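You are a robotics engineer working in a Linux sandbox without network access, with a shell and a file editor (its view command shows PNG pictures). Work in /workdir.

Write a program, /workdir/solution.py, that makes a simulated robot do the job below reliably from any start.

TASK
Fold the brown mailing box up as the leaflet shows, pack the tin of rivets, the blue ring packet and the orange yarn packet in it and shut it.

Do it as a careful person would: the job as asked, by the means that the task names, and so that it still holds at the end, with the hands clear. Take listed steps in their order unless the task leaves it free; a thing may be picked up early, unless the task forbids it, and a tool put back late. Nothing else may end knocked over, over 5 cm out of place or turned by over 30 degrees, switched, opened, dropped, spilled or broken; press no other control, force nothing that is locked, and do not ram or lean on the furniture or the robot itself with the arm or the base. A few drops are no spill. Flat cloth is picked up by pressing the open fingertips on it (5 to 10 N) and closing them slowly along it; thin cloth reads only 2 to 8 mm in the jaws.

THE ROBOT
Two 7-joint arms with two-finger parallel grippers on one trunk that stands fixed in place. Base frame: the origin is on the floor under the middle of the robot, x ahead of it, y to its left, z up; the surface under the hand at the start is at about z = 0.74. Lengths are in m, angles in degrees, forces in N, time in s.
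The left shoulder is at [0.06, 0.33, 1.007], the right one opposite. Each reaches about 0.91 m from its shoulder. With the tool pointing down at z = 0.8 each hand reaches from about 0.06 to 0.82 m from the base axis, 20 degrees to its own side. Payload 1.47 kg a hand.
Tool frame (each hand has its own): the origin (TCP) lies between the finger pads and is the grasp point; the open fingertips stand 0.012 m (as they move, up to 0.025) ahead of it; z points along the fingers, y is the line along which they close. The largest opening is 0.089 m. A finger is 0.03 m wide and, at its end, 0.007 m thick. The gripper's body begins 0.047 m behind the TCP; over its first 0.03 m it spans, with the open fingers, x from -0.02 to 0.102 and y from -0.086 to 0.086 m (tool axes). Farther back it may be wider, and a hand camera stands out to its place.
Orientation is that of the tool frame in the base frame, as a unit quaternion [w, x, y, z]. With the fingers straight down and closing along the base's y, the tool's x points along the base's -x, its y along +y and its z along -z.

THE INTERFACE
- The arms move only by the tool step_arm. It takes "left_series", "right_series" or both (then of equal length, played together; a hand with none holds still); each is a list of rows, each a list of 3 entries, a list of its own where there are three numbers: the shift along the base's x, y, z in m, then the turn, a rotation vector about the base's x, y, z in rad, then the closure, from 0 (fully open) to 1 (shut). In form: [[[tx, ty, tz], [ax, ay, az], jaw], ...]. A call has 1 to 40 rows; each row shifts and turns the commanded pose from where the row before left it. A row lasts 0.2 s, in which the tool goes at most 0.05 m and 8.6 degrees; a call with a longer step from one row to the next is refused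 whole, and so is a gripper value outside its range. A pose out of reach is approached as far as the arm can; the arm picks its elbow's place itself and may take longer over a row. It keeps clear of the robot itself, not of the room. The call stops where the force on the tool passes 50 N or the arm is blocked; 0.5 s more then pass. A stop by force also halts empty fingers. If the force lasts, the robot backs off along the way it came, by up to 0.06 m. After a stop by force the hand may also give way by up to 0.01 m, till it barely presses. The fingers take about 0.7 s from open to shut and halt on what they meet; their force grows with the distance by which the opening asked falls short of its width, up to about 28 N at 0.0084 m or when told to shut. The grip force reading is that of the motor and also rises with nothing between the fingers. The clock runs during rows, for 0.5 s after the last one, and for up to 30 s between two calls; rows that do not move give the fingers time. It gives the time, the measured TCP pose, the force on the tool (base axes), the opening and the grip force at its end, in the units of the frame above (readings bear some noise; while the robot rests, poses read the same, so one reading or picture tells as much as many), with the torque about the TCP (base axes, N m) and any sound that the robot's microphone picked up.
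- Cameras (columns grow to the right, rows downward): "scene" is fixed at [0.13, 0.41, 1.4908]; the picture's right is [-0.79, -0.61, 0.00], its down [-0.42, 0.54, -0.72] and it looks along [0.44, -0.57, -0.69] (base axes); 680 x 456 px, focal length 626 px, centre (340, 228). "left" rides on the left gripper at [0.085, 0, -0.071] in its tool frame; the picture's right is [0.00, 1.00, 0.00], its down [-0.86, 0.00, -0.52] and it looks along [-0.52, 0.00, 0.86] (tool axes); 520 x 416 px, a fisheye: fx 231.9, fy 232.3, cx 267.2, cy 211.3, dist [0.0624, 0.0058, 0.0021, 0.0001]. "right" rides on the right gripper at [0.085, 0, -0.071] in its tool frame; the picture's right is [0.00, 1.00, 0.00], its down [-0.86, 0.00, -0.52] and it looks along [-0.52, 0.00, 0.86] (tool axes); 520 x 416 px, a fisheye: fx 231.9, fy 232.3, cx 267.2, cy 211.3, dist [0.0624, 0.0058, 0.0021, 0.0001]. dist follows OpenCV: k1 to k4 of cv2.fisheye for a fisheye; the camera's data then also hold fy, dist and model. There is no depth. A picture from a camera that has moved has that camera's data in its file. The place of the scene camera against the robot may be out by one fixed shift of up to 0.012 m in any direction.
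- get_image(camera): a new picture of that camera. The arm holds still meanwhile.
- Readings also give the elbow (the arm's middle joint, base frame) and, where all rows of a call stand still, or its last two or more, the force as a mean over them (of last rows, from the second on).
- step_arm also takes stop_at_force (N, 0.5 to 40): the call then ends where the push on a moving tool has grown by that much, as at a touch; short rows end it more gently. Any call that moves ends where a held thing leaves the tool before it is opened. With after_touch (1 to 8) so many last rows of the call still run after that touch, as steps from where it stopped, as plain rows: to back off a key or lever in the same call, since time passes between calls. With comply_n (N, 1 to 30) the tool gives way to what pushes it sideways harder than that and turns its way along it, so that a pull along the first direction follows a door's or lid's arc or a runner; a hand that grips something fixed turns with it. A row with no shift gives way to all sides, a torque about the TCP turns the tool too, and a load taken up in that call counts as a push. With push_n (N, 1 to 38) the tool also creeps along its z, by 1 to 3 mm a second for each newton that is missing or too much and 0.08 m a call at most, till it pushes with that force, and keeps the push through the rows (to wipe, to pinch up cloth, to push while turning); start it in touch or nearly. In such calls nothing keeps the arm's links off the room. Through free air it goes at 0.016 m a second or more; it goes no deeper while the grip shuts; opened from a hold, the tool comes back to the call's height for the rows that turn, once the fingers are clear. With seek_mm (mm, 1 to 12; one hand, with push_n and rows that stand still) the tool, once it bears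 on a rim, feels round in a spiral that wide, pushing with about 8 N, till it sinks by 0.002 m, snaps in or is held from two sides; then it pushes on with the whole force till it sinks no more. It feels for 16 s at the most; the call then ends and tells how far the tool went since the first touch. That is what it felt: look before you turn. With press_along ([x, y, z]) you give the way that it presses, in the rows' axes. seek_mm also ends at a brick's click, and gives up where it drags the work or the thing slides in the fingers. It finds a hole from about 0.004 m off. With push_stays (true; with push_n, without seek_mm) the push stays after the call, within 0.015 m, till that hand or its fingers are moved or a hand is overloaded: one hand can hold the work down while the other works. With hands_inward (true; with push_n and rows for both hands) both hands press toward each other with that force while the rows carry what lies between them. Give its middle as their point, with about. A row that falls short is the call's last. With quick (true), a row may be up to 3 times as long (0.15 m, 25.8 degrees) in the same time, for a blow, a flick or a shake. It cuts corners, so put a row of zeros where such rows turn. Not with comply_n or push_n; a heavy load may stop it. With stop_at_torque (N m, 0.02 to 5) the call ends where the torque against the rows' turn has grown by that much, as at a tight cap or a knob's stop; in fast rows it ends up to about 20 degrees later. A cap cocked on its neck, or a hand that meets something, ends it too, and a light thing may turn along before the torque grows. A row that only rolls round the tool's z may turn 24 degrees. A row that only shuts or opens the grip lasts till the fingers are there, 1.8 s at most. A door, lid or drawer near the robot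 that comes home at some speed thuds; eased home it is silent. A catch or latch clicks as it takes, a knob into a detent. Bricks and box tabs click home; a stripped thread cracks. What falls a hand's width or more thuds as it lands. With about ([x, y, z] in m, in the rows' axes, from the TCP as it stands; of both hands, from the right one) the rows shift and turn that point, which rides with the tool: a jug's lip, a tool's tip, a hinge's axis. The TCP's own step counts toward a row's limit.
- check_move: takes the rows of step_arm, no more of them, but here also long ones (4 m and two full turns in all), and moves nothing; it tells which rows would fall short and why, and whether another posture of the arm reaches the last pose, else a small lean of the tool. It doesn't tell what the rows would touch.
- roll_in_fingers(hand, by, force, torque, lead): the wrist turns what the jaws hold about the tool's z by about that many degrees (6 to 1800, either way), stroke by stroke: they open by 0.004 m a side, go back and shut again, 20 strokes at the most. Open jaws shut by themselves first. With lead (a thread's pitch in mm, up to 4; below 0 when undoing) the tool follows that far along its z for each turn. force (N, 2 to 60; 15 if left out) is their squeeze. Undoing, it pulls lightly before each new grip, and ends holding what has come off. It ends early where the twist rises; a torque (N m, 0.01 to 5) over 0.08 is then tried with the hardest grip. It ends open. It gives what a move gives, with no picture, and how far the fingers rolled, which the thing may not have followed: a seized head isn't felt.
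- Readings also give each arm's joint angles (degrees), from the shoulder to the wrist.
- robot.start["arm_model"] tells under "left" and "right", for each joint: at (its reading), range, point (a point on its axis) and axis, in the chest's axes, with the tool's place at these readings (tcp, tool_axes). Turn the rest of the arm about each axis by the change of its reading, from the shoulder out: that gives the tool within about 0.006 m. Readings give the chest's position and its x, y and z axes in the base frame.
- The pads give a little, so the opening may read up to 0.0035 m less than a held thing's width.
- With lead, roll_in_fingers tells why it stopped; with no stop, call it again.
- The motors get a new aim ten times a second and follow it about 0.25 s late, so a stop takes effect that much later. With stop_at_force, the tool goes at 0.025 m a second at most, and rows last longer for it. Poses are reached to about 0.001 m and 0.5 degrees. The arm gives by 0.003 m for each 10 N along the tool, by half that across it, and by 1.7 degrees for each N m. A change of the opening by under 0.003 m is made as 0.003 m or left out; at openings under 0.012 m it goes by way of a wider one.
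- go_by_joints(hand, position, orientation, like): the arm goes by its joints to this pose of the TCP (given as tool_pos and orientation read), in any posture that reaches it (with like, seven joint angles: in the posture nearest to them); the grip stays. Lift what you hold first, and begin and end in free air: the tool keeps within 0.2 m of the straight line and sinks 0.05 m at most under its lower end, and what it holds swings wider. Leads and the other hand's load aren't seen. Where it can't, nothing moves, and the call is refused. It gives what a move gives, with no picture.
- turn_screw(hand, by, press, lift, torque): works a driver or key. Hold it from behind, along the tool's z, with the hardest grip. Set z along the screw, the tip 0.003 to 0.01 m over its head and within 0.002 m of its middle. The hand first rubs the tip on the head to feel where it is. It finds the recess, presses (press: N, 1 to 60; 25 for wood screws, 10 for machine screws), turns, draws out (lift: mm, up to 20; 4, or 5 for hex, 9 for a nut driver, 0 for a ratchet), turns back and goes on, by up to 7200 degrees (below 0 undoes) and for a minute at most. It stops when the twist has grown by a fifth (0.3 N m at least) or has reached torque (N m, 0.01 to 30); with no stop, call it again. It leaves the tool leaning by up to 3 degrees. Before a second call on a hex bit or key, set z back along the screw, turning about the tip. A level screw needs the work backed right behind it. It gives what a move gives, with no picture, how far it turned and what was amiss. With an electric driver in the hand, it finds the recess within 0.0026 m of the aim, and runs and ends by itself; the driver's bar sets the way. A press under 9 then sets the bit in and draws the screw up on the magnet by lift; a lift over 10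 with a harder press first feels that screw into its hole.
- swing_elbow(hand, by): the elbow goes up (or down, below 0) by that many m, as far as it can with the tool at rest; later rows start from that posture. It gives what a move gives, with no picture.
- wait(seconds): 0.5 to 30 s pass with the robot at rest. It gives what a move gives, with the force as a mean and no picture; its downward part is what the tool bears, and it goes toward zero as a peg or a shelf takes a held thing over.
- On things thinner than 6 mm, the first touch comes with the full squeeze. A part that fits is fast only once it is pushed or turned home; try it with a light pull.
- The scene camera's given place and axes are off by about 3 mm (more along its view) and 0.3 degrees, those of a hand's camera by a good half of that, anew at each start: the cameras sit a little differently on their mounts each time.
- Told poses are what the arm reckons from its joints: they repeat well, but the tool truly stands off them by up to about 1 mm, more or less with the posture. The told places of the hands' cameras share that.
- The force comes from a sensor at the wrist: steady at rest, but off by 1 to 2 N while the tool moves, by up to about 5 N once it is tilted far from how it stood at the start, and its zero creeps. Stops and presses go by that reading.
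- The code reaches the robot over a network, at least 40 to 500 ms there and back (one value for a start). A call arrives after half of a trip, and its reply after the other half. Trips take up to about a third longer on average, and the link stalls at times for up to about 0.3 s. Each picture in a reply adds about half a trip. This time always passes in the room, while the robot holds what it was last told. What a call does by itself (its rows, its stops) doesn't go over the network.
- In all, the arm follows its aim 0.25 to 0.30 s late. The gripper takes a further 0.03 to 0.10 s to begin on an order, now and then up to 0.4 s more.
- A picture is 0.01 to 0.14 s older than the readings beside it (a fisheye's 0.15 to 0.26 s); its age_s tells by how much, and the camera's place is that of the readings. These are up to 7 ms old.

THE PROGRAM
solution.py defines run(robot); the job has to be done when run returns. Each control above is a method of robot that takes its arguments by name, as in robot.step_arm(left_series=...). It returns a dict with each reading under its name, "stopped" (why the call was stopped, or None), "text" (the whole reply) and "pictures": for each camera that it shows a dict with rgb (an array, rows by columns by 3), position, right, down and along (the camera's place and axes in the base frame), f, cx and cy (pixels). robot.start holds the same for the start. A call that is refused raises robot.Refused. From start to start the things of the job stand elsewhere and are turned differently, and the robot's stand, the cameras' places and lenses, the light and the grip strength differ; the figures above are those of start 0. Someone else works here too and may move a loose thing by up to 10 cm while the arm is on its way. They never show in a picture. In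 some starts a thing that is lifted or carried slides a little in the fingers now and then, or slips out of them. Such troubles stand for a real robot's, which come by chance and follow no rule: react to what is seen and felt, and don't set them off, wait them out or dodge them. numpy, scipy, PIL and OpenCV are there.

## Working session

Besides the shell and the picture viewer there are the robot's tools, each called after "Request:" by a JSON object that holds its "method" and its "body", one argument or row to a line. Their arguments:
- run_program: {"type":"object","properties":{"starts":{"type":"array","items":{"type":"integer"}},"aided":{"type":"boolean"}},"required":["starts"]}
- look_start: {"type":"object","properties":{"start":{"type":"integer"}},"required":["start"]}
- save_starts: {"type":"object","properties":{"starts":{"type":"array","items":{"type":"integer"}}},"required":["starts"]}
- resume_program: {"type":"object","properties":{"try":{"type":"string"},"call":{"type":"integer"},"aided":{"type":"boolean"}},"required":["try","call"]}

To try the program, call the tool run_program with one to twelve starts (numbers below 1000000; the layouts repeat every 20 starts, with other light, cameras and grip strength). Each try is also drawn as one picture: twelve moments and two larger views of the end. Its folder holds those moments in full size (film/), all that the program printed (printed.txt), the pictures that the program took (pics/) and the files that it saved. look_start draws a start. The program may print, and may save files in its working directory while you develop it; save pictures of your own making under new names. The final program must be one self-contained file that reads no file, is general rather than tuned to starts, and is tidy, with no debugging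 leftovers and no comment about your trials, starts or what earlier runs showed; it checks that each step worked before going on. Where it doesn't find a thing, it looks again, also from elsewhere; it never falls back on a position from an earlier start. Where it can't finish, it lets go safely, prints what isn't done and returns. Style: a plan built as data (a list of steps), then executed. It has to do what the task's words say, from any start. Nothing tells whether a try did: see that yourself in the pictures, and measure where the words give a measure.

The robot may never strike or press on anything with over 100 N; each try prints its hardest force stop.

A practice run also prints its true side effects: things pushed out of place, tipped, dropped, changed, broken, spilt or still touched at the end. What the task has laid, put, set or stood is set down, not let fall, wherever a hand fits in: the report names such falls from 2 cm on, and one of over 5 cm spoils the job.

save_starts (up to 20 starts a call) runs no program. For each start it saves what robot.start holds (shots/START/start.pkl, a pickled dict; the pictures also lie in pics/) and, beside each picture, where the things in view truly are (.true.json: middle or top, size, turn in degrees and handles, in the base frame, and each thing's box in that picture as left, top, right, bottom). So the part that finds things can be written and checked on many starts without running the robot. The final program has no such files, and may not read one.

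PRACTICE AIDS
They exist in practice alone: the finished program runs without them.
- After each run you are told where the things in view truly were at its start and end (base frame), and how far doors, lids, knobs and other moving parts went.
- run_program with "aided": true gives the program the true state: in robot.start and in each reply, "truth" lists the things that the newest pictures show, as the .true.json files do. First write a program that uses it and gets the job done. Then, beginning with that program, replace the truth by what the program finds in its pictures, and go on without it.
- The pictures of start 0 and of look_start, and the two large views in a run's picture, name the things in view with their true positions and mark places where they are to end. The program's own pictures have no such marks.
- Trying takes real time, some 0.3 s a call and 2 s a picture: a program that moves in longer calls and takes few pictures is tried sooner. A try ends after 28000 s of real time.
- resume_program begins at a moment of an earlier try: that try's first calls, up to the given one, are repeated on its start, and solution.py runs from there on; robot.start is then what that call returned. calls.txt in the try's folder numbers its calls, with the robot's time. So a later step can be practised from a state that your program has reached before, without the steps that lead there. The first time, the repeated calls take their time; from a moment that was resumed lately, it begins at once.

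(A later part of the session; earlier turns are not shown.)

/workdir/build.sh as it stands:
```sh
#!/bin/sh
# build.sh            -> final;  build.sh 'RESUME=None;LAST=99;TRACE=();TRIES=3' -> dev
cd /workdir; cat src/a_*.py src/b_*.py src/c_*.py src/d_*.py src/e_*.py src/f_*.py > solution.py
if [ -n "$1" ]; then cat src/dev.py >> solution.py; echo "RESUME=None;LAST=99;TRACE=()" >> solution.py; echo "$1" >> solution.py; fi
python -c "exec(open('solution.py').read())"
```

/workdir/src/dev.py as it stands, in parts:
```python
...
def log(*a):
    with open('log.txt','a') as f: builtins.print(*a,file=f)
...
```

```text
truly, at the end (base frame, m): brown mailing box middle [0.427, -0.088, 0.741], turned 179.0 degrees; brown mailing box inside top [0.427, -0.089, 0.743], turned 179.0 degrees; brown mailing box wall top middle [0.428, -0.014, 0.786], turned to 90.8 degrees (shut 90.0, open 0.0); brown mailing box back wall middle [0.425, -0.165, 0.764], turned to 87.3 degrees (shut 90.0, open 0.0); brown mailing box lid middle [0.426, -0.095, 0.786], turned to 93.3 degrees (shut 90.0, open 0.0); brown mailing box front wall middle [0.428, -0.011, 0.764], turned to 89.3 degrees (shut 90.0, open 0.0); brown mailing box lid flap middle [0.428, -0.022, 0.767], turned to 86.3 degrees (shut 90.0, open 0.0); brown mailing box inner wall middle [0.428, -0.018, 0.764], turned to 88.3 degrees (shut 90.0, open 0.0); brown mailing box left back ear middle [0.477, -0.162, 0.764], turned to 89.3 degrees (shut 90.0, open 0.0); brown mailing box left front ear middle [0.476, -0.015, 0.764], turned to 89.6 degrees (shut 90.0, open 0.0); brown mailing box right lid wing middle [0.356, -0.091, 0.769], turned to 95.3 degrees (shut 90.0, open 0.0); small picking board middle [0.421, 0.128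, 0.743], turned -112.0 degrees; brown mailing box left lid wing middle [0.497, -0.093, 0.769], turned to 96.2 degrees (shut 90.0, open 0.0); brown mailing box right side middle [0.35, -0.086, 0.764], turned to 89.2 degrees (shut 90.0, open 0.0); brown mailing box left side middle [0.503, -0.089, 0.764], turned to 89.2 degrees (shut 90.0, open 0.0); box folding leaflet middle [0.753, -0.261, 0.873], turned -100.0 degrees
truly, parts that move: brown mailing box right side turns from 90 (shut) to 0 (open) degrees: 0 at the start, 0 to 127.6 on the way, 89.2 at the end; brown mailing box right back ear turns from 90 (shut) to 0 (open) degrees: 0 at the start, 0 to 153.3 on the way, 89.3 at the end; brown mailing box back wall turns from 90 (shut) to 0 (open) degrees: -0 at the start, -0.8 to 91.4 on the way, 87.3 at the end; brown mailing box right front ear turns from 90 (shut) to 0 (open) degrees: -0 at the start, -0 to 136.3 on the way, 89.6 at the end; brown mailing box front wall turns from 90 (shut) to 0 (open) degrees: -0 at the start, -0.2 to 90.5 on the way, 89.3 at the end; brown mailing box wall top turns from 90 (shut) to 0 (open) degrees: -0 at the start, -0 to 92.9 on the way, 90.8 at the end; brown mailing box left side turns from 90 (shut) to 0 (open) degrees: 0 at the start, 0 to 125.8 on the way, 89.2 at the end; brown mailing box inner wall turns from 90 (shut) to 0 (open) degrees: 0 at the start, 0 to 118.6 on the way, 88.3 at the end
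The box is folded, packed and shut.

start 43: the program ran to its end; ended at 817 s after 414 calls; force stops 0; side effects: none; picture: runs/062_start43/film.png
truly, at the start (base frame, m): brown mailing box middle [0.424, -0.257, 0.741], turned -177.0 degrees; tin of rivets middle [0.501, 0.041, 0.754], turned -88.0 degrees; brown mailing box inside top [0.424, -0.258, 0.743], turned -177.0 degrees; blue ring packet middle [0.581, 0.044, 0.754], turned -88.0 degrees; orange yarn packet middle [0.659, 0.047, 0.754], turned -88.0 degrees; brown mailing box left back ear middle [0.528, -0.35, 0.741], turned to 0.0 degrees (shut 90.0, open 0.0); brown mailing box left side middle [0.523, -0.251, 0.741], turned to -0.0 degrees (shut 90.0, open 0.0); box folding leaflet middle [0.772, -0.328, 0.873], turned -98.0 degrees; brown mailing box back wall middle [0.429, -0.356, 0.741], turned to -0.0 degrees (shut 90.0, open 0.0); brown mailing box left lid wing middle [0.523, -0.448, 0.741], turned to 0.0 degrees (shut 90.0, open 0.0); brown mailing box left front ear middle [0.517, -0.15, 0.741], turned to -0.0 degrees (shut 90.0, open 0.0); brown mailing box lid middle [0.434, -0.45, 0.741], turned to 0.0 degrees (shut 90.0, open 0.0); brown mailing box front wall middle [0.418, -0.157, 0.741], turned to -0.0 degrees (shut 90.0, open 0.0); brown mailing box wall top middle [0.417, -0.132, 0.741], turned to -0.0 degrees (shut 90.0, open 0.0); brown mailing box right back ear middle [0.33, -0.36, 0.741], turned to 0.0 degrees (shut 90.0, open 0.0); brown mailing box right side middle [0.325, -0.262, 0.741], turned to -0.0 degrees (shut 90.0, open 0.0)
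truly, at the end (base frame, m): brown mailing box middle [0.426, -0.114, 0.741], turned -180.0 degrees; brown mailing box inside top [0.426, -0.116, 0.743], turned -180.0 degrees; brown mailing box wall top middle [0.426, -0.04, 0.786], turned to 92.0 degrees (shut 90.0, open 0.0); brown mailing box back wall middle [0.426, -0.192, 0.764], turned to 87.3 degrees (shut 90.0, open 0.0); brown mailing box lid middle [0.426, -0.121, 0.786], turned to 93.2 degrees (shut 90.0, open 0.0); brown mailing box front wall middle [0.426, -0.037, 0.764], turned to 89.3 degrees (shut 90.0, open 0.0); brown mailing box lid flap middle [0.426, -0.049, 0.767], turned to 86.3 degrees (shut 90.0, open 0.0); brown mailing box inner wall middle [0.426, -0.044, 0.764], turned to 87.1 degrees (shut 90.0, open 0.0); brown mailing box left back ear middle [0.477, -0.187, 0.764], turned to 89.3 degrees (shut 90.0, open 0.0); brown mailing box left front ear middle [0.474, -0.04, 0.764], turned to 89.6 degrees (shut 90.0, open 0.0); brown mailing box right lid wing middle [0.356, -0.118, 0.769], turned to 96.2 degrees (shut 90.0, open 0.0); brown mailing box left lid wing middle [0.496, -0.118, 0.769], turned to 95.0 degrees (shut 90.0, open 0.0); brown mailing box right side middle [0.349, -0.114, 0.764], turned to 89.4 degrees (shut 90.0, open 0.0); brown mailing box left side middle [0.502, -0.114, 0.764], turned to 89.4 degrees (shut 90.0, open 0.0); small picking board middle [0.581, 0.044, 0.743], turned -88.0 degrees; red club t-shirt middle [0.511, 0.328, 0.77], its own corners (two of the hem, then the upper outer ends) [[0.477, 0.312, 0.747], [0.504, 0.31, 0.741], [0.569, 0.242, 0.741], [0.483, 0.428, 0.741]], the middle of its top edge [0.554, 0.353, 0.741], 21% lying open
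truly, parts that move: brown mailing box left back ear turns from 90 (shut) to 0 (open) degrees: 0 at the start, 0 to 152.1 on the way, 89.3 at the end; brown mailing box left side turns from 90 (shut) to 0 (open) degrees: -0 at the start, -0 to 127 on the way, 89.4 at the end; brown mailing box back wall turns from 90 (shut) to 0 (open) degrees: -0 at the start, -0.9 to 91.4 on the way, 87.3 at the end; brown mailing box left lid wing turns from 90 (shut) to 0 (open) degrees: 0 at the start, 0 to 160.2 on the way, 95 at the end; brown mailing box left front ear turns from 90 (shut) to 0 (open) degrees: -0 at the start, -0 to 135.5 on the way, 89.6 at the end; brown mailing box lid turns from 90 (shut) to 0 (open) degrees: 0 at the start, -0.1 to 93.2 on the way, 93.2 at the end; brown mailing box front wall turns from 90 (shut) to 0 (open) degrees: -0 at the start, -0.2 to 90.5 on the way, 89.3 at the end; brown mailing box wall top turns from 90 (shut) to 0 (open) degrees: -0 at the start, -0 to 94.3 on the way, 92 at the end
The box is folded, packed and shut.

start 44: the program ran to its end; ended at 896 s after 446 calls; force stops 0; side effects: none; picture: runs/062_start44/film.png
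truly, at the start (base frame, m): brown mailing box middle [0.665, -0.262, 0.741], turned -173.0 degrees; tin of rivets middle [0.517, 0.032, 0.754], turned -40.0 degrees; brown mailing box inside top [0.665, -0.263, 0.743], turned -173.0 degrees; blue ring packet middle [0.569, 0.093, 0.754], turned -40.0 degrees; orange yarn packet middle [0.619, 0.153, 0.754], turned -40.0 degrees; brown mailing box right side middle [0.566, -0.275, 0.741], turned to -0.0 degrees (shut 90.0, open 0.0); small picking board middle [0.569, 0.093, 0.743], turned -40.0 degrees; brown mailing box right front ear middle [0.553, -0.174, 0.741], turned to -0.0 degrees (shut 90.0, open 0.0); brown mailing box right back ear middle [0.579, -0.372, 0.741], turned to 0.0 degrees (shut 90.0, open 0.0); brown mailing box front wall middle [0.652, -0.163, 0.741], turned to -0.0 degrees (shut 90.0, open 0.0); brown mailing box back wall middle [0.677, -0.36, 0.741], turned to -0.0 degrees (shut 90.0, open 0.0); brown mailing box wall top middle [0.648, -0.138, 0.741], turned to -0.0 degrees (shut 90.0, open 0.0); brown mailing box inner wall middle [0.645, -0.112, 0.741], turned to 0.0 degrees (shut 90.0, open 0.0); brown mailing box right lid wing middle [0.602, -0.468, 0.741], turned to 0.0 degrees (shut 90.0, open 0.0); brown mailing box left side middle [0.763, -0.249, 0.741], turned to -0.0 degrees (shut 90.0, open 0.0); brown mailing box lid middle [0.69, -0.453, 0.741], turned to 0.0 degrees (shut 90.0, open 0.0)
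truly, at the end (base frame, m): brown mailing box middle [0.534, -0.121, 0.741], turned 179.0 degrees; brown mailing box inside top [0.534, -0.123, 0.743], turned 179.0 degrees; brown mailing box wall top middle [0.534, -0.048, 0.787], turned to 89.0 degrees (shut 90.0, open 0.0); brown mailing box back wall middle [0.533, -0.199, 0.764], turned to 87.2 degrees (shut 90.0, open 0.0); brown mailing box lid middle [0.534, -0.128, 0.786], turned to 93.1 degrees (shut 90.0, open 0.0); brown mailing box front wall middle [0.534, -0.044, 0.764], turned to 89.3 degrees (shut 90.0, open 0.0); brown mailing box lid flap middle [0.534, -0.056, 0.768], turned to 86.5 degrees (shut 90.0, open 0.0); brown mailing box inner wall middle [0.534, -0.051, 0.764], turned to 90.1 degrees (shut 90.0, open 0.0); brown mailing box left back ear middle [0.584, -0.195, 0.764], turned to 89.4 degrees (shut 90.0, open 0.0); brown mailing box left front ear middle [0.583, -0.048, 0.764], turned to 89.6 degrees (shut 90.0, open 0.0); small picking board middle [0.568, 0.093, 0.743], turned -40.0 degrees; brown mailing box left lid wing middle [0.604, -0.126, 0.769], turned to 94.1 degrees (shut 90.0, open 0.0); brown mailing box right side middle [0.457, -0.12, 0.764], turned to 89.2 degrees (shut 90.0, open 0.0); brown mailing box left side middle [0.61, -0.122, 0.764], turned to 89.2 degrees (shut 90.0, open 0.0)
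truly, parts that move: brown mailing box right side turns from 90 (shut) to 0 (open) degrees: -0 at the start, -0 to 125.9 on the way, 89.2 at the end; brown mailing box right front ear turns from 90 (shut) to 0 (open) degrees: -0 at the start, -0 to 136.4 on the way, 89.6 at the end; brown mailing box right back ear turns from 90 (shut) to 0 (open) degrees: 0 at the start, 0 to 152.9 on the way, 89.4 at the end; brown mailing box front wall turns from 90 (shut) to 0 (open) degrees: -0 at the start, -0.2 to 90.5 on the way, 89.3 at the end; brown mailing box back wall turns from 90 (shut) to 0 (open) degrees: -0 at the start, -0.7 to 91 on the way, 87.2 at the end; brown mailing box wall top turns from 90 (shut) to 0 (open) degrees: -0 at the start, -0 to 91.4 on the way, 89 at the end; brown mailing box inner wall turns from 90 (shut) to 0 (open) degrees: 0 at the start, 0 to 119 on the way, 90.1 at the end; brown mailing box right lid wing turns from 90 (shut) to 0 (open) degrees: 0 at the start, 0 to 161.1 on the way, 95.6 at the end
Could not fold up the near wing: stopped in row 2 (left hand): the arm was blocked (hand on the other arm); the commanded pose is now the measured one
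The box is folded, packed and shut.

start 45: the program ran to its end; ended at 915 s after 432 calls; force stops 0; side effects: none; picture: runs/062_start45/film.png
truly, at the start (base frame, m): brown mailing box middle [0.414, -0.255, 0.741], turned 148.0 degrees; tin of rivets middle [0.385, 0.101, 0.754], turned -116.0 degrees; brown mailing box inside top [0.413, -0.257, 0.743], turned 148.0 degrees; blue ring packet middle [0.456, 0.066, 0.754], turned -116.0 degrees; orange yarn packet middle [0.527, 0.032, 0.754], turned -116.0 degrees; box folding leaflet middle [0.714, -0.374, 0.873], turned -98.0 degrees; brown mailing box left front ear middle [0.552, -0.221, 0.741], turned to -0.0 degrees (shut 90.0, open 0.0); brown mailing box left side middle [0.499, -0.307, 0.741], turned to -0.0 degrees (shut 90.0, open 0.0); small picking board middle [0.456, 0.066, 0.743], turned -116.0 degrees; brown mailing box left back ear middle [0.447, -0.391, 0.741], turned to 0.0 degrees (shut 90.0, open 0.0); brown mailing box front wall middle [0.466, -0.171, 0.741], turned to -0.0 degrees (shut 90.0, open 0.0); brown mailing box wall top middle [0.48, -0.149, 0.741], turned to -0.0 degrees (shut 90.0, open 0.0); brown mailing box inner wall middle [0.493, -0.127, 0.741], turned to 0.0 degrees (shut 90.0, open 0.0); red club t-shirt middle [0.511, 0.328, 0.77], its own corners (two of the hem, then the upper outer ends) [[0.477, 0.312, 0.747], [0.504, 0.31, 0.741], [0.569, 0.242, 0.741], [0.483, 0.428, 0.741]], the middle of its top edge [0.554, 0.354, 0.741], 21% lying open; brown mailing box back wall middle [0.362, -0.34, 0.741], turned to -0.0 degrees (shut 90.0, open 0.0); brown mailing box left lid wing middle [0.387, -0.469, 0.741], turned to 0.0 degrees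 (shut 90.0, open 0.0)
truly, at the end (base frame, m): brown mailing box middle [0.424, -0.116, 0.741], turned 179.0 degrees; brown mailing box inside top [0.424, -0.117, 0.743], turned 179.0 degrees; brown mailing box wall top middle [0.425, -0.042, 0.787], turned to 90.6 degrees (shut 90.0, open 0.0); brown mailing box back wall middle [0.424, -0.193, 0.764], turned to 87.3 degrees (shut 90.0, open 0.0); brown mailing box lid middle [0.424, -0.123, 0.786], turned to 93.2 degrees (shut 90.0, open 0.0); brown mailing box front wall middle [0.425, -0.039, 0.764], turned to 89.3 degrees (shut 90.0, open 0.0); brown mailing box lid flap middle [0.425, -0.05, 0.767], turned to 86.4 degrees (shut 90.0, open 0.0); brown mailing box inner wall middle [0.425, -0.046, 0.764], turned to 88.5 degrees (shut 90.0, open 0.0); brown mailing box left back ear middle [0.475, -0.19, 0.764], turned to 89.3 degrees (shut 90.0, open 0.0); brown mailing box left front ear middle [0.473, -0.043, 0.764], turned to 89.6 degrees (shut 90.0, open 0.0); small picking board middle [0.456, 0.066, 0.743], turned -116.0 degrees; brown mailing box right lid wing middle [0.354, -0.119, 0.769], turned to 95.9 degrees (shut 90.0, open 0.0); brown mailing box left lid wing middle [0.495, -0.121, 0.769], turned to 95.3 degrees (shut 90.0, open 0.0); brown mailing box right side middle [0.347, -0.115, 0.764], turned to 89.2 degrees (shut 90.0, open 0.0); brown mailing box left side middle [0.501, -0.116, 0.764], turned to 89.2 degrees (shut 90.0, open 0.0); box folding leaflet middle [0.714, -0.374, 0.873], turned -98.0 degrees
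truly, parts that move: brown mailing box left front ear turns from 90 (shut) to 0 (open) degrees: -0 at the start, -0 to 135.7 on the way, 89.6 at the end; brown mailing box left side turns from 90 (shut) to 0 (open) degrees: -0 at the start, -0 to 126.1 on the way, 89.2 at the end; brown mailing box left back ear turns from 90 (shut) to 0 (open) degrees: 0 at the start, 0 to 152 on the way, 89.3 at the end; brown mailing box front wall turns from 90 (shut) to 0 (open) degrees: -0 at the start, -0.2 to 90.5 on the way, 89.3 at the end; brown mailing box wall top turns from 90 (shut) to 0 (open) degrees: -0 at the start, -0 to 92.6 on the way, 90.6 at the end; brown mailing box inner wall turns from 90 (shut) to 0 (open) degrees: 0 at the start, 0 to 116.8 on the way, 88.5 at the end; brown mailing box back wall turns from 90 (shut) to 0 (open) degrees: -0 at the start, -0.9 to 91.4 on the way, 87.3 at the end; brown mailing box left lid wing turns from 90 (shut) to 0 (open) degrees: 0 at the start, 0 to 160.4 on the way, 95.3 at the end
The box is folded, packed and shut.

start 46: the program ran to its end; ended at 941 s after 448 calls; force stops 0; side effects: none; picture: runs/062_start46/film.png
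truly, at the start (base frame, m): brown mailing box middle [0.542, -0.166, 0.742], turned -129.0 degrees; tin of rivets middle [0.642, 0.21, 0.754], turned 73.0 degrees; brown mailing box inside top [0.543, -0.167, 0.743], turned -129.0 degrees; blue ring packet middle [0.565, 0.233, 0.754], turned 73.0 degrees; orange yarn packet middle [0.491, 0.256, 0.754], turned 73.0 degrees; brown mailing box wall top middle [0.445, -0.087, 0.742], turned to 0.0 degrees (shut 90.0, open 0.0); brown mailing box front wall middle [0.465, -0.104, 0.742], turned to -0.0 degrees (shut 90.0, open 0.0); brown mailing box inner wall middle [0.425, -0.071, 0.742], turned to 0.0 degrees (shut 90.0, open 0.0); brown mailing box right front ear middle [0.401, -0.179, 0.742], turned to -0.0 degrees (shut 90.0, open 0.0); brown mailing box left front ear middle [0.525, -0.025, 0.742], turned to -0.0 degrees (shut 90.0, open 0.0); brown mailing box right side middle [0.48, -0.243, 0.742], turned to -0.0 degrees (shut 90.0, open 0.0); brown mailing box left side middle [0.604, -0.088, 0.742], turned to -0.0 degrees (shut 90.0, open 0.0); brown mailing box back wall middle [0.62, -0.228, 0.741], turned to 0.0 degrees (shut 90.0, open 0.0); brown mailing box right back ear middle [0.557, -0.305, 0.741], turned to 0.0 degrees (shut 90.0, open 0.0); brown mailing box left back ear middle [0.681, -0.15, 0.741], turned to 0.0 degrees (shut 90.0, open 0.0); small picking board middle [0.565, 0.233, 0.743], turned 73.0 degrees
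truly, at the end (base frame, m): brown mailing box middle [0.431, -0.09, 0.741], turned -180.0 degrees; brown mailing box inside top [0.431, -0.092, 0.743], turned -180.0 degrees; brown mailing box wall top middle [0.431, -0.017, 0.787], turned to 90.3 degrees (shut 90.0, open 0.0); brown mailing box back wall middle [0.432, -0.168, 0.764], turned to 87.3 degrees (shut 90.0, open 0.0); brown mailing box lid middle [0.432, -0.097, 0.786], turned to 93.4 degrees (shut 90.0, open 0.0); brown mailing box front wall middle [0.431, -0.013, 0.764], turned to 89.3 degrees (shut 90.0, open 0.0); brown mailing box lid flap middle [0.431, -0.025, 0.767], turned to 86.2 degrees (shut 90.0, open 0.0); brown mailing box inner wall middle [0.431, -0.021, 0.764], turned to 88.8 degrees (shut 90.0, open 0.0); brown mailing box left back ear middle [0.483, -0.164, 0.764], turned to 89.4 degrees (shut 90.0, open 0.0); brown mailing box left front ear middle [0.48, -0.017, 0.764], turned to 89.6 degrees (shut 90.0, open 0.0); brown mailing box right lid wing middle [0.361, -0.095, 0.769], turned to 95.6 degrees (shut 90.0, open 0.0); brown mailing box left lid wing middle [0.502, -0.095, 0.769], turned to 95.0 degrees (shut 90.0, open 0.0); brown mailing box right side middle [0.355, -0.091, 0.764], turned to 89.2 degrees (shut 90.0, open 0.0); brown mailing box left side middle [0.508, -0.09, 0.764], turned to 89.2 degrees (shut 90.0, open 0.0); small picking board middle [0.565, 0.233, 0.743], turned 73.0 degrees
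truly, parts that move: brown mailing box wall top turns from 90 (shut) to 0 (open) degrees: 0 at the start, 0 to 92.5 on the way, 90.3 at the end; brown mailing box front wall turns from 90 (shut) to 0 (open) degrees: -0 at the start, -0.2 to 90.6 on the way, 89.3 at the end; brown mailing box inner wall turns from 90 (shut) to 0 (open) degrees: 0 at the start, 0 to 118.6 on the way, 88.8 at the end; brown mailing box right front ear turns from 90 (shut) to 0 (open) degrees: -0 at the start, -0 to 136 on the way, 89.6 at the end; brown mailing box left front ear turns from 90 (shut) to 0 (open) degrees: -0 at the start, -0 to 137.7 on the way, 89.6 at the end; brown mailing box right side turns from 90 (shut) to 0 (open) degrees: -0 at the start, -0 to 128.3 on the way, 89.2 at the end; brown mailing box left side turns from 90 (shut) to 0 (open) degrees: -0 at the start, -0 to 125.7 on the way, 89.2 at the end; brown mailing box back wall turns from 90 (shut) to 0 (open) degrees: 0 at the start, -0.8 to 91.1 on the way, 87.3 at the end
The box is folded, packed and shut.

start 47: the program ran to its end; ended at 816 s after 421 calls; force stops 0; side effects: none; picture: runs/062_start47/film.png
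truly, at the start (base frame, m): brown mailing box middle [0.41, -0.202, 0.741], turned 147.0 degrees; tin of rivets middle [0.501, 0.096, 0.754], turned 36.0 degrees; brown mailing box inside top [0.41, -0.204, 0.743], turned 147.0 degrees; blue ring packet middle [0.454, 0.16, 0.754], turned 36.0 degrees; orange yarn packet middle [0.407, 0.223, 0.754], turned 36.0 degrees; brown mailing box front wall middle [0.464, -0.119, 0.741], turned to -0.0 degrees (shut 90.0, open 0.0); brown mailing box wall top middle [0.478, -0.097, 0.741], turned to -0.0 degrees (shut 90.0, open 0.0); brown mailing box left side middle [0.494, -0.256, 0.741], turned to -0.0 degrees (shut 90.0, open 0.0); brown mailing box right side middle [0.327, -0.149, 0.741], turned to 0.0 degrees (shut 90.0, open 0.0); brown mailing box left front ear middle [0.549, -0.17, 0.741], turned to -0.0 degrees (shut 90.0, open 0.0); brown mailing box inner wall middle [0.492, -0.076, 0.741], turned to 0.0 degrees (shut 90.0, open 0.0); brown mailing box back wall middle [0.357, -0.286, 0.741], turned to -0.0 degrees (shut 90.0, open 0.0); brown mailing box right front ear middle [0.382, -0.063, 0.741], turned to -0.0 degrees (shut 90.0, open 0.0); small picking board middle [0.454, 0.16, 0.743], turned 36.0 degrees; brown mailing box left back ear middle [0.441, -0.339, 0.741], turned to 0.0 degrees (shut 90.0, open 0.0); brown mailing box right back ear middle [0.274, -0.232, 0.741], turned to 0.0 degrees (shut 90.0, open 0.0)
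truly, at the end (base frame, m): brown mailing box middle [0.428, -0.091, 0.741], turned 179.0 degrees; brown mailing box inside top [0.428, -0.092, 0.743], turned 179.0 degrees; brown mailing box wall top middle [0.429, -0.017, 0.787], turned to 89.7 degrees (shut 90.0, open 0.0); brown mailing box back wall middle [0.427, -0.168, 0.764], turned to 88.0 degrees (shut 90.0, open 0.0); brown mailing box lid middle [0.428, -0.097, 0.786], turned to 92.3 degrees (shut 90.0, open 0.0); brown mailing box front wall middle [0.429, -0.014, 0.764], turned to 89.3 degrees (shut 90.0, open 0.0); brown mailing box lid flap middle [0.429, -0.025, 0.768], turned to 87.4 degrees (shut 90.0, open 0.0); brown mailing box inner wall middle [0.429, -0.021, 0.764], turned to 89.4 degrees (shut 90.0, open 0.0); brown mailing box left back ear middle [0.479, -0.165, 0.764], turned to 89.4 degrees (shut 90.0, open 0.0); brown mailing box left front ear middle [0.477, -0.018, 0.764], turned to 89.6 degrees (shut 90.0, open 0.0); brown mailing box right lid wing middle [0.358, -0.094, 0.769], turned to 95.8 degrees (shut 90.0, open 0.0); brown mailing box left lid wing middle [0.499, -0.095, 0.769], turned to 94.3 degrees (shut 90.0, open 0.0); brown mailing box right side middle [0.351, -0.09, 0.764], turned to 89.1 degrees (shut 90.0, open 0.0); brown mailing box left side middle [0.505, -0.091, 0.764], turned to 89.1 degrees (shut 90.0, open 0.0); small picking board middle [0.454, 0.16, 0.743], turned 36.0 degrees; box folding leaflet middle [0.698, -0.215, 0.873], turned -84.0 degrees
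truly, parts that move: brown mailing box front wall turns from 90 (shut) to 0 (open) degrees: -0 at the start, -0.2 to 90.6 on the way, 89.3 at the end; brown mailing box wall top turns from 90 (shut) to 0 (open) degrees: -0 at the start, -0 to 92 on the way, 89.7 at the end; brown mailing box left side turns from 90 (shut) to 0 (open) degrees: -0 at the start, -0 to 126.1 on the way, 89.1 at the end; brown mailing box right side turns from 90 (shut) to 0 (open) degrees: 0 at the start, 0 to 126.8 on the way, 89.1 at the end; brown mailing box left front ear turns from 90 (shut) to 0 (open) degrees: -0 at the start, -0 to 137.6 on the way, 89.6 at the end; brown mailing box inner wall turns from 90 (shut) to 0 (open) degrees: 0 at the start, 0 to 116 on the way, 89.4 at the end; brown mailing box back wall turns from 90 (shut) to 0 (open) degrees: -0 at the start, -0.8 to 91.4 on the way, 88 at the end; brown mailing box right front ear turns from 90 (shut) to 0 (open) degrees: -0 at the start, -0 to 138.3 on the way, 89.6 at the end
The box is folded, packed and shut.

start 48: the program ran to its end; ended at 848 s after 420 calls; force stops 0; side effects: none; picture: runs/062_start48/film.png
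truly, at the start (base frame, m): brown mailing box middle [0.619, -0.349, 0.741], turned -176.0 degrees; tin of rivets middle [0.646, 0.077, 0.754], turned 95.0 degrees; brown mailing box inside top [0.619, -0.351, 0.743], turned -176.0 degrees; blue ring packet middle [0.567, 0.071, 0.754], turned 95.0 degrees; orange yarn packet middle [0.489, 0.064, 0.754], turned 95.0 degrees; brown mailing box right side middle [0.52, -0.356, 0.741], turned to -0.0 degrees (shut 90.0, open 0.0); brown mailing box right front ear middle [0.513, -0.254, 0.741], turned to -0.0 degrees (shut 90.0, open 0.0); brown mailing box right back ear middle [0.527, -0.454, 0.741], turned to 0.0 degrees (shut 90.0, open 0.0); brown mailing box front wall middle [0.612, -0.25, 0.741], turned to -0.0 degrees (shut 90.0, open 0.0); brown mailing box wall top middle [0.611, -0.224, 0.741], turned to -0.0 degrees (shut 90.0, open 0.0); brown mailing box inner wall middle [0.609, -0.199, 0.741], turned to 0.0 degrees (shut 90.0, open 0.0); brown mailing box back wall middle [0.625, -0.448, 0.741], turned to -0.0 degrees (shut 90.0, open 0.0); brown mailing box right lid wing middle [0.543, -0.551, 0.741], turned to 0.0 degrees (shut 90.0, open 0.0); brown mailing box left side middle [0.718, -0.343, 0.741], turned to -0.0 degrees (shut 90.0, open 0.0); brown mailing box left front ear middle [0.711, -0.241, 0.741], turned to -0.0 degrees (shut 90.0, open 0.0); brown mailing box lid middle [0.632, -0.542, 0.741], turned to 0.0 degrees (shut 90.0, open 0.0)
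truly, at the end (base frame, m): brown mailing box middle [0.487, -0.094, 0.741], turned -180.0 degrees; brown mailing box inside top [0.487, -0.096, 0.743], turned -180.0 degrees; brown mailing box wall top middle [0.487, -0.021, 0.787], turned to 89.8 degrees (shut 90.0, open 0.0); brown mailing box back wall middle [0.487, -0.172, 0.764], turned to 87.3 degrees (shut 90.0, open 0.0); brown mailing box lid middle [0.487, -0.102, 0.786], turned to 93.3 degrees (shut 90.0, open 0.0); brown mailing box front wall middle [0.487, -0.018, 0.764], turned to 89.3 degrees (shut 90.0, open 0.0); brown mailing box lid flap middle [0.487, -0.029, 0.767], turned to 86.3 degrees (shut 90.0, open 0.0); brown mailing box inner wall middle [0.487, -0.025, 0.764], turned to 89.3 degrees (shut 90.0, open 0.0); brown mailing box left back ear middle [0.539, -0.168, 0.764], turned to 89.4 degrees (shut 90.0, open 0.0); brown mailing box left front ear middle [0.535, -0.021, 0.764], turned to 89.6 degrees (shut 90.0, open 0.0); brown mailing box right lid wing middle [0.417, -0.099, 0.769], turned to 96.2 degrees (shut 90.0, open 0.0); brown mailing box left lid wing middle [0.558, -0.099, 0.769], turned to 94.5 degrees (shut 90.0, open 0.0); small picking board middle [0.567, 0.071, 0.743], turned 95.0 degrees; brown mailing box right side middle [0.41, -0.095, 0.764], turned to 89.2 degrees (shut 90.0, open 0.0); brown mailing box left side middle [0.564, -0.094, 0.764], turned to 89.2 degrees (shut 90.0, open 0.0); red club t-shirt middle [0.611, 0.328, 0.77], its own corners (two of the hem, then the upper outer ends) [[0.577, 0.312, 0.747], [0.604, 0.31, 0.741], [0.669, 0.242, 0.741], [0.583, 0.428, 0.741]], the middle of its top edge [0.654, 0.354, 0.741], 21% lying open
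truly, parts that move: brown mailing box right side turns from 90 (shut) to 0 (open) degrees: -0 at the start, -0 to 126.6 on the way, 89.2 at the end; brown mailing box right front ear turns from 90 (shut) to 0 (open) degrees: -0 at the start, -0 to 134.5 on the way, 89.6 at the end; brown mailing box right back ear turns from 90 (shut) to 0 (open) degrees: 0 at the start, 0 to 153.4 on the way, 89.4 at the end; brown mailing box front wall turns from 90 (shut) to 0 (open) degrees: -0 at the start, -0.2 to 90.5 on the way, 89.3 at the end; brown mailing box wall top turns from 90 (shut) to 0 (open) degrees: -0 at the start, -0 to 92.1 on the way, 89.8 at the end; brown mailing box inner wall turns from 90 (shut) to 0 (open) degrees: 0 at the start, 0 to 119.3 on the way, 89.3 at the end; brown mailing box back wall turns from 90 (shut) to 0 (open) degrees: -0 at the start, -0.5 to 91 on the way, 87.3 at the end; brown mailing box right lid wing turns from 90 (shut) to 0 (open) degrees: 0 at the start, 0 to 162.1 on the way, 96.2 at the end
The box is folded, packed and shut.

start 49: the program ran to its end; ended at 796 s after 419 calls; force stops 0; side effects: none; picture: runs/062_start49/film.png
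truly, at the start (base frame, m): brown mailing box middle [0.402, -0.054, 0.741], turned 178.0 degrees; tin of rivets middle [0.366, 0.262, 0.754], turned -78.0 degrees; brown mailing box inside top [0.402, -0.056, 0.743], turned 178.0 degrees; blue ring packet middle [0.444, 0.278, 0.754], turned -78.0 degrees; orange yarn packet middle [0.52, 0.294, 0.754], turned -78.0 degrees; red club t-shirt middle [0.461, 0.528, 0.77], its own corners (two of the hem, then the upper outer ends) [[0.427, 0.512, 0.747], [0.454, 0.51, 0.741], [0.519, 0.442, 0.741], [0.433, 0.628, 0.741]], the middle of its top edge [0.503, 0.554, 0.741], 21% lying open; brown mailing box left side middle [0.501, -0.058, 0.741], turned to 0.0 degrees (shut 90.0, open 0.0); brown mailing box left front ear middle [0.504, 0.044, 0.741], turned to -0.0 degrees (shut 90.0, open 0.0); small picking board middle [0.444, 0.278, 0.743], turned -78.0 degrees; brown mailing box front wall middle [0.405, 0.045, 0.741], turned to -0.0 degrees (shut 90.0, open 0.0); brown mailing box wall top middle [0.406, 0.071, 0.741], turned to -0.0 degrees (shut 90.0, open 0.0); box folding leaflet middle [0.702, -0.087, 0.873], turned -94.0 degrees; brown mailing box inner wall middle [0.407, 0.096, 0.741], turned to 0.0 degrees (shut 90.0, open 0.0); brown mailing box left back ear middle [0.497, -0.156, 0.741], turned to 0.0 degrees (shut 90.0, open 0.0); brown mailing box back wall middle [0.398, -0.154, 0.741], turned to -0.0 degrees (shut 90.0, open 0.0); brown mailing box right side middle [0.303, -0.051, 0.741], turned to 0.0 degrees (shut 90.0, open 0.0)
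truly, at the end (base frame, m): brown mailing box middle [0.419, -0.132, 0.741], turned -178.0 degrees; brown mailing box inside top [0.419, -0.134, 0.743], turned -178.0 degrees; brown mailing box wall top middle [0.416, -0.059, 0.787], turned to 89.2 degrees (shut 90.0, open 0.0); brown mailing box back wall middle [0.421, -0.21, 0.764], turned to 87.3 degrees (shut 90.0, open 0.0); brown mailing box lid middle [0.419, -0.139, 0.786], turned to 93.4 degrees (shut 90.0, open 0.0); brown mailing box front wall middle [0.416, -0.055, 0.764], turned to 89.3 degrees (shut 90.0, open 0.0); brown mailing box lid flap middle [0.417, -0.067, 0.767], turned to 86.2 degrees (shut 90.0, open 0.0); brown mailing box inner wall middle [0.417, -0.062, 0.764], turned to 89.9 degrees (shut 90.0, open 0.0); brown mailing box left back ear middle [0.472, -0.204, 0.764], turned to 89.4 degrees (shut 90.0, open 0.0); brown mailing box left front ear middle [0.465, -0.057, 0.764], turned to 89.6 degrees (shut 90.0, open 0.0); brown mailing box left lid wing middle [0.489, -0.134, 0.769], turned to 95.1 degrees (shut 90.0, open 0.0); brown mailing box right side middle [0.342, -0.134, 0.764], turned to 89.2 degrees (shut 90.0, open 0.0); brown mailing box left side middle [0.495, -0.13, 0.764], turned to 89.2 degrees (shut 90.0, open 0.0); box folding leaflet middle [0.702, -0.087, 0.873], turned -94.0 degrees; small picking board middle [0.444, 0.278, 0.743], turned -78.0 degrees; firebar middle [0.474, -0.6, 0.761], turned -90.0 degrees
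truly, parts that move: brown mailing box left side turns from 90 (shut) to 0 (open) degrees: 0 at the start, 0 to 130.8 on the way, 89.2 at the end; brown mailing box left front ear turns from 90 (shut) to 0 (open) degrees: -0 at the start, -0 to 135.7 on the way, 89.6 at the end; brown mailing box front wall turns from 90 (shut) to 0 (open) degrees: -0 at the start, -0.2 to 90.5 on the way, 89.3 at the end; brown mailing box wall top turns from 90 (shut) to 0 (open) degrees: -0 at the start, -0 to 91.3 on the way, 89.2 at the end; brown mailing box inner wall turns from 90 (shut) to 0 (open) degrees: 0 at the start, 0 to 118.7 on the way, 89.9 at the end; brown mailing box left back ear turns from 90 (shut) to 0 (open) degrees: 0 at the start, 0 to 152.3 on the way, 89.4 at the end; brown mailing box back wall turns from 90 (shut) to 0 (open) degrees: -0 at the start, -0.7 to 91.4 on the way, 87.3 at the end; brown mailing box right side turns from 90 (shut) to 0 (open) degrees: 0 at the start, 0 to 125 on the way, 89.2 at the end
Could not fold up the near side: the panel's edge slipped off the finger
The box is folded, packed and shut.

start 50: the program ran to its end; ended at 882 s after 425 calls; force stops 0; side effects: none; picture: runs/062_start50/film.png
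truly, at the start (base frame, m): brown mailing box middle [0.481, -0.214, 0.741], turned -169.0 degrees; tin of rivets middle [0.548, 0.124, 0.754], turned 78.0 degrees; brown mailing box inside top [0.481, -0.216, 0.743], turned -169.0 degrees; blue ring packet middle [0.47, 0.141, 0.754], turned 78.0 degrees; orange yarn packet middle [0.394, 0.157, 0.754], turned 78.0 degrees; brown mailing box back wall middle [0.499, -0.312, 0.741], turned to -0.0 degrees (shut 90.0, open 0.0); brown mailing box lid middle [0.516, -0.404, 0.741], turned to 0.0 degrees (shut 90.0, open 0.0); brown mailing box right back ear middle [0.402, -0.329, 0.741], turned to 0.0 degrees (shut 90.0, open 0.0); brown mailing box left back ear middle [0.596, -0.293, 0.741], turned to 0.0 degrees (shut 90.0, open 0.0); brown mailing box right lid wing middle [0.429, -0.423, 0.741], turned to 0.0 degrees (shut 90.0, open 0.0); brown mailing box left lid wing middle [0.604, -0.39, 0.741], turned to 0.0 degrees (shut 90.0, open 0.0); small picking board middle [0.47, 0.141, 0.743], turned 78.0 degrees; brown mailing box right side middle [0.383, -0.232, 0.741], turned to -0.0 degrees (shut 90.0, open 0.0); brown mailing box left side middle [0.578, -0.196, 0.741], turned to -0.0 degrees (shut 90.0, open 0.0); brown mailing box lid flap middle [0.533, -0.492, 0.741], turned to 0.0 degrees (shut 90.0, open 0.0); brown mailing box front wall middle [0.462, -0.116, 0.741], turned to -0.0 degrees (shut 90.0, open 0.0)
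truly, at the end (base frame, m): brown mailing box middle [0.422, -0.127, 0.741], turned -179.0 degrees; brown mailing box inside top [0.422, -0.128, 0.743], turned -179.0 degrees; brown mailing box wall top middle [0.421, -0.053, 0.787], turned to 89.7 degrees (shut 90.0, open 0.0); brown mailing box back wall middle [0.423, -0.204, 0.764], turned to 87.3 degrees (shut 90.0, open 0.0); brown mailing box lid middle [0.422, -0.134, 0.786], turned to 93.2 degrees (shut 90.0, open 0.0); brown mailing box front wall middle [0.421, -0.05, 0.764], turned to 89.3 degrees (shut 90.0, open 0.0); brown mailing box lid flap middle [0.421, -0.062, 0.767], turned to 86.4 degrees (shut 90.0, open 0.0); brown mailing box inner wall middle [0.421, -0.057, 0.764], turned to 89.4 degrees (shut 90.0, open 0.0); brown mailing box left back ear middle [0.475, -0.199, 0.764], turned to 89.4 degrees (shut 90.0, open 0.0); brown mailing box left front ear middle [0.469, -0.053, 0.764], turned to 89.6 degrees (shut 90.0, open 0.0); brown mailing box right lid wing middle [0.351, -0.132, 0.769], turned to 94.3 degrees (shut 90.0, open 0.0); brown mailing box left lid wing middle [0.492, -0.13, 0.769], turned to 96.1 degrees (shut 90.0, open 0.0); brown mailing box right side middle [0.345, -0.128, 0.764], turned to 89.2 degrees (shut 90.0, open 0.0); brown mailing box left side middle [0.499, -0.125, 0.764], turned to 89.2 degrees (shut 90.0, open 0.0); small picking board middle [0.47, 0.141, 0.743], turned 78.0 degrees; box folding leaflet middle [0.773, -0.071, 0.873], turned -90.0 degrees
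truly, parts that move: brown mailing box back wall turns from 90 (shut) to 0 (open) degrees: -0 at the start, -0.8 to 91.4 on the way, 87.3 at the end; brown mailing box lid turns from 90 (shut) to 0 (open) degrees: 0 at the start, -0.2 to 93.2 on the way, 93.2 at the end; brown mailing box right back ear turns from 90 (shut) to 0 (open) degrees: 0 at the start, 0 to 152.5 on the way, 89.4 at the end; brown mailing box left back ear turns from 90 (shut) to 0 (open) degrees: 0 at the start, 0 to 152.5 on the way, 89.4 at the end; brown mailing box right lid wing turns from 90 (shut) to 0 (open) degrees: 0 at the start, 0 to 158.7 on the way, 94.3 at the end; brown mailing box left lid wing turns from 90 (shut) to 0 (open) degrees: 0 at the start, 0 to 161.8 on the way, 96.1 at the end; brown mailing box right side turns from 90 (shut) to 0 (open) degrees: -0 at the start, -0 to 127.6 on the way, 89.2 at the end; brown mailing box left side turns from 90 (shut) to 0 (open) degrees: -0 at the start, -0 to 124.9 on the way, 89.2 at the end
Could not pack the blue ring packet: a hand met something on its way down
The box is folded, packed and shut.

start 51: the program ran to its end; ended at 1011 s after 519 calls; force stops 0; side effects: none; picture: runs/062_start51/film.png
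truly, at the start (base frame, m): brown mailing box middle [0.524, -0.074, 0.741], turned 146.0 degrees; tin of rivets middle [0.67, 0.235, 0.754], turned 72.0 degrees; brown mailing box inside top [0.523, -0.076, 0.743], turned 146.0 degrees; blue ring packet middle [0.594, 0.26, 0.754], turned 72.0 degrees; orange yarn packet middle [0.52, 0.284, 0.754], turned 72.0 degrees; brown mailing box back wall middle [0.468, -0.157, 0.741], turned to -0.0 degrees (shut 90.0, open 0.0); brown mailing box right back ear middle [0.387, -0.101, 0.741], turned to 0.0 degrees (shut 90.0, open 0.0); brown mailing box right side middle [0.441, -0.019, 0.741], turned to 0.0 degrees (shut 90.0, open 0.0); brown mailing box lid middle [0.416, -0.235, 0.741], turned to 0.0 degrees (shut 90.0, open 0.0); brown mailing box right lid wing middle [0.34, -0.187, 0.741], turned to 0.0 degrees (shut 90.0, open 0.0); brown mailing box left back ear middle [0.551, -0.211, 0.741], turned to 0.0 degrees (shut 90.0, open 0.0); brown mailing box left side middle [0.606, -0.129, 0.741], turned to 0.0 degrees (shut 90.0, open 0.0); brown mailing box left lid wing middle [0.488, -0.287, 0.741], turned to 0.0 degrees (shut 90.0, open 0.0); brown mailing box front wall middle [0.579, 0.008, 0.741], turned to -0.0 degrees (shut 90.0, open 0.0); brown mailing box lid flap middle [0.366, -0.309, 0.741], turned to 0.0 degrees (shut 90.0, open 0.0); brown mailing box right front ear middle [0.498, 0.065, 0.741], turned to -0.0 degrees (shut 90.0, open 0.0)
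truly, at the end (base frame, m): brown mailing box middle [0.437, -0.094, 0.741], turned 179.0 degrees; brown mailing box inside top [0.437, -0.096, 0.743], turned 179.0 degrees; brown mailing box wall top middle [0.438, -0.021, 0.787], turned to 90.5 degrees (shut 90.0, open 0.0); brown mailing box back wall middle [0.436, -0.171, 0.764], turned to 88.2 degrees (shut 90.0, open 0.0); brown mailing box front wall middle [0.438, -0.017, 0.764], turned to 89.3 degrees (shut 90.0, open 0.0); brown mailing box lid flap middle [0.438, -0.028, 0.767], turned to 87.3 degrees (shut 90.0, open 0.0); brown mailing box lid middle [0.437, -0.1, 0.786], turned to 92.5 degrees (shut 90.0, open 0.0); brown mailing box inner wall middle [0.438, -0.024, 0.764], turned to 88.6 degrees (shut 90.0, open 0.0); brown mailing box left back ear middle [0.487, -0.168, 0.764], turned to 89.4 degrees (shut 90.0, open 0.0); brown mailing box left front ear middle [0.486, -0.021, 0.764], turned to 89.6 degrees (shut 90.0, open 0.0); brown mailing box right lid wing middle [0.367, -0.097, 0.769], turned to 95.8 degrees (shut 90.0, open 0.0); brown mailing box left lid wing middle [0.507, -0.099, 0.769], turned to 94.7 degrees (shut 90.0, open 0.0); brown mailing box right side middle [0.36, -0.093, 0.764], turned to 89.2 degrees (shut 90.0, open 0.0); brown mailing box left side middle [0.514, -0.095, 0.764], turned to 89.2 degrees (shut 90.0, open 0.0); small picking board middle [0.593, 0.26, 0.743], turned 72.0 degrees; box folding leaflet middle [0.795, -0.104, 0.873], turned -95.0 degrees
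truly, parts that move: brown mailing box back wall turns from 90 (shut) to 0 (open) degrees: -0 at the start, -0.8 to 91.4 on the way, 88.2 at the end; brown mailing box right back ear turns from 90 (shut) to 0 (open) degrees: 0 at the start, 0 to 152.5 on the way, 89.4 at the end; brown mailing box right side turns from 90 (shut) to 0 (open) degrees: 0 at the start, 0 to 125.4 on the way, 89.2 at the end; brown mailing box lid turns from 90 (shut) to 0 (open) degrees: 0 at the start, -0.2 to 92.5 on the way, 92.5 at the end; brown mailing box right lid wing turns from 90 (shut) to 0 (open) degrees: 0 at the start, 0 to 161.1 on the way, 95.8 at the end; brown mailing box left back ear turns from 90 (shut) to 0 (open) degrees: 0 at the start, 0 to 152.4 on the way, 89.4 at the end; brown mailing box left side turns from 90 (shut) to 0 (open) degrees: 0 at the start, 0 to 124.2 on the way, 89.2 at the end; brown mailing box left lid wing turns from 90 (shut) to 0 (open) degrees: 0 at the start, 0 to 159.5 on the way, 94.7 at the end
Could not bring the blank within reach: the box would not slide to its place
The box is folded, packed and shut.
```

```bash
cd /workdir; cp solution.py sol_062.py; cp -r src src_062; ls runs/062_start44; head -c 1200 runs/062_start44/calls.txt; echo; grep -n -i -e block runs/062_start44/calls.txt | cut -c1-300; cat t16.py
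```

```text
calls.txt
film
film.png
pics
printed.txt
solution.py
1 1.8 s step_arm
2 3.4 s step_arm
3 7.8 s go_by_joints
4 11.6 s go_by_joints
5 12.6 s step_arm
6 13.9 s step_arm
7 14.1 s get_image
8 14.4 s get_image
9 19.6 s step_arm
10 21.7 s step_arm
11 23.4 s step_arm
12 26.7 s step_arm
13 34.0 s step_arm
14 35.9 s step_arm
15 38.6 s step_arm
16 38.7 s get_image
17 39.0 s get_image
18 41.3 s step_arm
19 43.7 s step_arm
20 45.4 s step_arm
21 48.5 s step_arm
22 50.2 s step_arm
23 53.5 s step_arm
24 57.6 s step_arm
25 59.5 s step_arm
26 62.1 s step_arm
27 62.2 s get_image
28 62.6 s get_image
29 64.6 s step_arm
30 68.0 s step_arm
31 68.1 s get_image
32 68.4 s get_image
33 70.8 s step_arm
34 74.1 s step_arm
35 74.3 s get_image
36 74.6 s get_image
37 76.8 s step_arm
38 80.1 s step_arm
39 80.2 s get_image
40 80.5 s get_image
41 88.3 s step_arm
42 91.7 s step_arm
43 91.8 s get_image
44 92.2 s get_image
45 94.4 s step_arm
46 97.9 s step_arm
47 99.6 s step_arm
48 102.7 s step_arm
49 103.8 s step_arm
50 104.9 s step_arm
51 106.0 s step_arm
52 107.0 s step_arm
53 107.9 s step_arm
54 109.2 s step_arm
55 112.3 s step_arm
56 113.8 s step_arm
57 114.9 s step_arm
58 116.0 s step_arm
59 117.0 s step_arm
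60 118.1 s step_arm
61 119.7 s step_arm
62 120.8 s step_a
import pickle,itertools
exec(open('/workdir/solution.py').read().split('# ======================= DEV')[0])
np.set_printoptions(suppress=True,precision=0,linewidth=200)
start=pickle.load(open('/workdir/shots/0/start.pkl','rb'))
A={h:Arm(h,start) for h in HANDS}
def chain(h,p):
    q=A[h].posture(p); place,tool,pts,ax=A[h].forward(q)
    P=[pts[3],pts[4],pts[5],pts[6],place-130*tool[:,2]]
    return np.vstack([np.linspace(a,b,8) for a,b in zip(P,P[1:])]),q,np.linalg.norm(place-p.place)
def ev(l,r):
    a,ql,ml=chain('left',l); b,qr,mr=chain('right',r)
    HA,HB=hand_balls(l),hand_balls(r)
    return '%3.0f c%3.0f j4 %3.0f j6 %3.0f/%3.0f%s'%(np.linalg.norm(a[:,None]-b[None],axis=2).min(),(np.linalg.norm(HA[:,None,:3]-HB[None,:,:3],axis=2)-HA[:,3][:,None]-HB[:,3][None]).min(),ql[3],ql[5],qr[5],' MISS' if max(ml,mr)>2 else '')
if __name__=='__main__':
  for name,px,gap,rx,z,lean,tw in (('g@100',-45,80,62,100,10,75),('g',-45,9,62,45,10,75),('a',-45,9,55,45,25,90),('b',-30,9,55,45,25,90),('c',-30,9,58,45,30,80),('d',30,9,-55,45,25,90),('e',45,9,-55,45,22,90),('f',45,9,-55,45,22,105),('f80',45,80,-55,45,22,90),('a80',-45,80,55,45,22,90)):
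    o=[]
    for x,y in ((550,-123),(500,-170),(422,-100),(424,-205)):
        box=Box(x=x,y=y,yaw=180)
        o.append(ev(box.pad((px,-78.5,9),pointing_down(FAR),gap,FRONT) if gap<20 else box.tip((px,-73,12),pointing_down(FAR),gap),box.tip((rx,-68,z),pointing_down(BACK,lean,tw))))
    print('%6s'%name,' | '.join(o))
```

```bash
cd /workdir && awk '{printf "%s:%s%s ", $1,$2,($4=="step_arm"?"":"["substr($4,1,4)"]")}' runs/062_start44/calls.txt | fold -w 4000 | cut -d' ' -f245-335; grep -h '^1[234] ' runs/060_start{20,24,33,25}/log.txt | cut -c1-130; ls runs/062_start44/pics | head -80 | tail -30
```

```text
245:507.7 246:509.4 247:512.5 248:513.3 249:514.4 250:515.5 251:516.4 252:517.2 253:518.5 254:521.6 255:522.9 256:529.3 257:537.9[wait] 258:541.2 259:543.3 260:546.6 261:546.7[get_] 262:547.0[get_] 263:549.3 264:553.1 265:554.9 266:558.2 267:559.3 268:560.4 269:561.4 270:562.5 271:563.6 272:564.9 273:568.0 274:569.5 275:570.6 276:571.6 277:572.7 278:574.0 279:575.6 280:576.7 281:578.3 282:580.7 283:582.2 284:583.5 285:586.8 286:587.0[get_] 287:587.3[get_] 288:589.7 289:593.6 290:595.7 291:598.8 292:599.9 293:601.0 294:602.0 295:603.1 296:604.2 297:605.5 298:608.8 299:610.1 300:614.2 301:622.8[wait] 302:625.3 303:626.6 304:629.2 305:632.7 306:632.9[get_] 307:633.2[get_] 308:635.4 309:639.6 310:641.5 311:644.6 312:645.7 313:646.8 314:647.9 315:649.0 316:650.0 317:651.3 318:654.5 319:656.0 320:656.8 321:657.9 322:658.8 323:659.9 324:661.0 325:662.1 326:663.2 327:665.0 328:666.7 329:670.8 330:679.5[wait] 331:682.0 332:683.2 333:685.6 334:688.9 335:689.0[get_]

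12 up the near wing @254 t648 [533 -91 179] ag[1.0] cl14 F28/17 j4 45/113 j5 15/11 j6 44/-0 j7 133/103 | err[0.1 1.5] -0.1 nbe=90/
13  up the far wing @283 t711 [534 -89 179] ag[0.99] cl20 F29/16 j4 47/68 j5 16/17 j6 46/46 j7 133/88 | err[0.9 1.9] 0.0 nbe=90/85
14 p the lid's flap @312 t763 [533 -88 179] ag[1.0] cl20 F29/15 j4 49/107 j5 15/30 j6 42/36 j7 135/31 | err[0.2 3.3] -0.1 nbe=90/8
12 up the near wing @262 t640 [532 -124 180] ag[0.97] cl15 F27/16 j4 27/114 j5 6/15 j6 50/0 j7 139/92 | err[0.6 1.1] 0.2 nbe=90 fb
13  up the far wing @291 t700 [532 -121 180] ag[0.97] cl19 F28/15 j4 36/68 j5 9/12 j6 51/45 j7 138/86 | err[0.9 2.1] 0.2 nbe=90 fb
14 p the lid's flap @320 t751 [530 -120 180] ag[0.97] cl20 F28/15 j4 43/104 j5 10/26 j6 47/36 j7 139/33 | err[0.3 2.4] 0.0 nbe=90 
12 up the near wing @263 t656 [480 -92 180] ag[0.97] cl17 F28/17 j4 61/123 j5 8/26 j6 35/-3 j7 139/112 | err[0.4 1.3] -0.1 nbe=90 
13  up the far wing @292 t718 [481 -89 180] ag[0.96] cl18 F28/16 j4 62/86 j5 7/17 j6 38/42 j7 139/89 | err[0.3 2.2] -0.2 nbe=90 fb
14 p the lid's flap @321 t770 [480 -88 180] ag[0.96] cl23 F28/15 j4 68/117 j5 6/34 j6 35/32 j7 142/38 | err[0.4 1.8] -0.4 nbe=90 f
12 up the near wing @263 t638 [424 -114 179] ag[0.98] cl15 F27/16 j4 70/134 j5 8/37 j6 32/-4 j7 143/114 | err[-0.1  0.8] 0.1 nbe=8
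13  up the far wing @292 t696 [425 -112 179] ag[0.99] cl19 F27/15 j4 70/103 j5 10/22 j6 34/37 j7 143/92 | err[0.9 0.6] 0.2 nbe=89 
14 p the lid's flap @321 t745 [424 -111 179] ag[0.98] cl22 F30/15 j4 74/128 j5 9/46 j6 31/33 j7 145/51 | err[0.5 1. ] -0.0 nbe=89 
212_left.json
212_left.png
213_right.json
213_right.png
224_left.json
224_left.png
225_right.json
225_right.png
272_left.json
272_left.png
273_right.json
273_right.png
284_left.json
284_left.png
285_right.json
285_right.png
304_left.json
304_left.png
305_right.json
305_right.png
330_left.json
330_left.png
331_right.json
331_right.png
352_left.json
352_left.png
353_right.json
353_right.png
382_left.json
382_left.png
```

```bash
cd /workdir && cat >> src/dev.py <<'E'
_drag=drag
def drag(job,goal):
    b=job.box; log('    drag from [%.0f %.0f %.1f] to [%.0f %.0f %.0f]'%(b['x'],b['y'],b['yaw'],goal['x'],goal['y'],goal['yaw']))
    try: _drag(job,goal)
    except Setback as e: log('     drag:',e); raise
E
./build.sh 'TRACE=(3,12,16,17,18);SPLIT=False;VERBOSE=True;SHOW=["near side","near wing","tilt"]'
```

```text
(no output)
```

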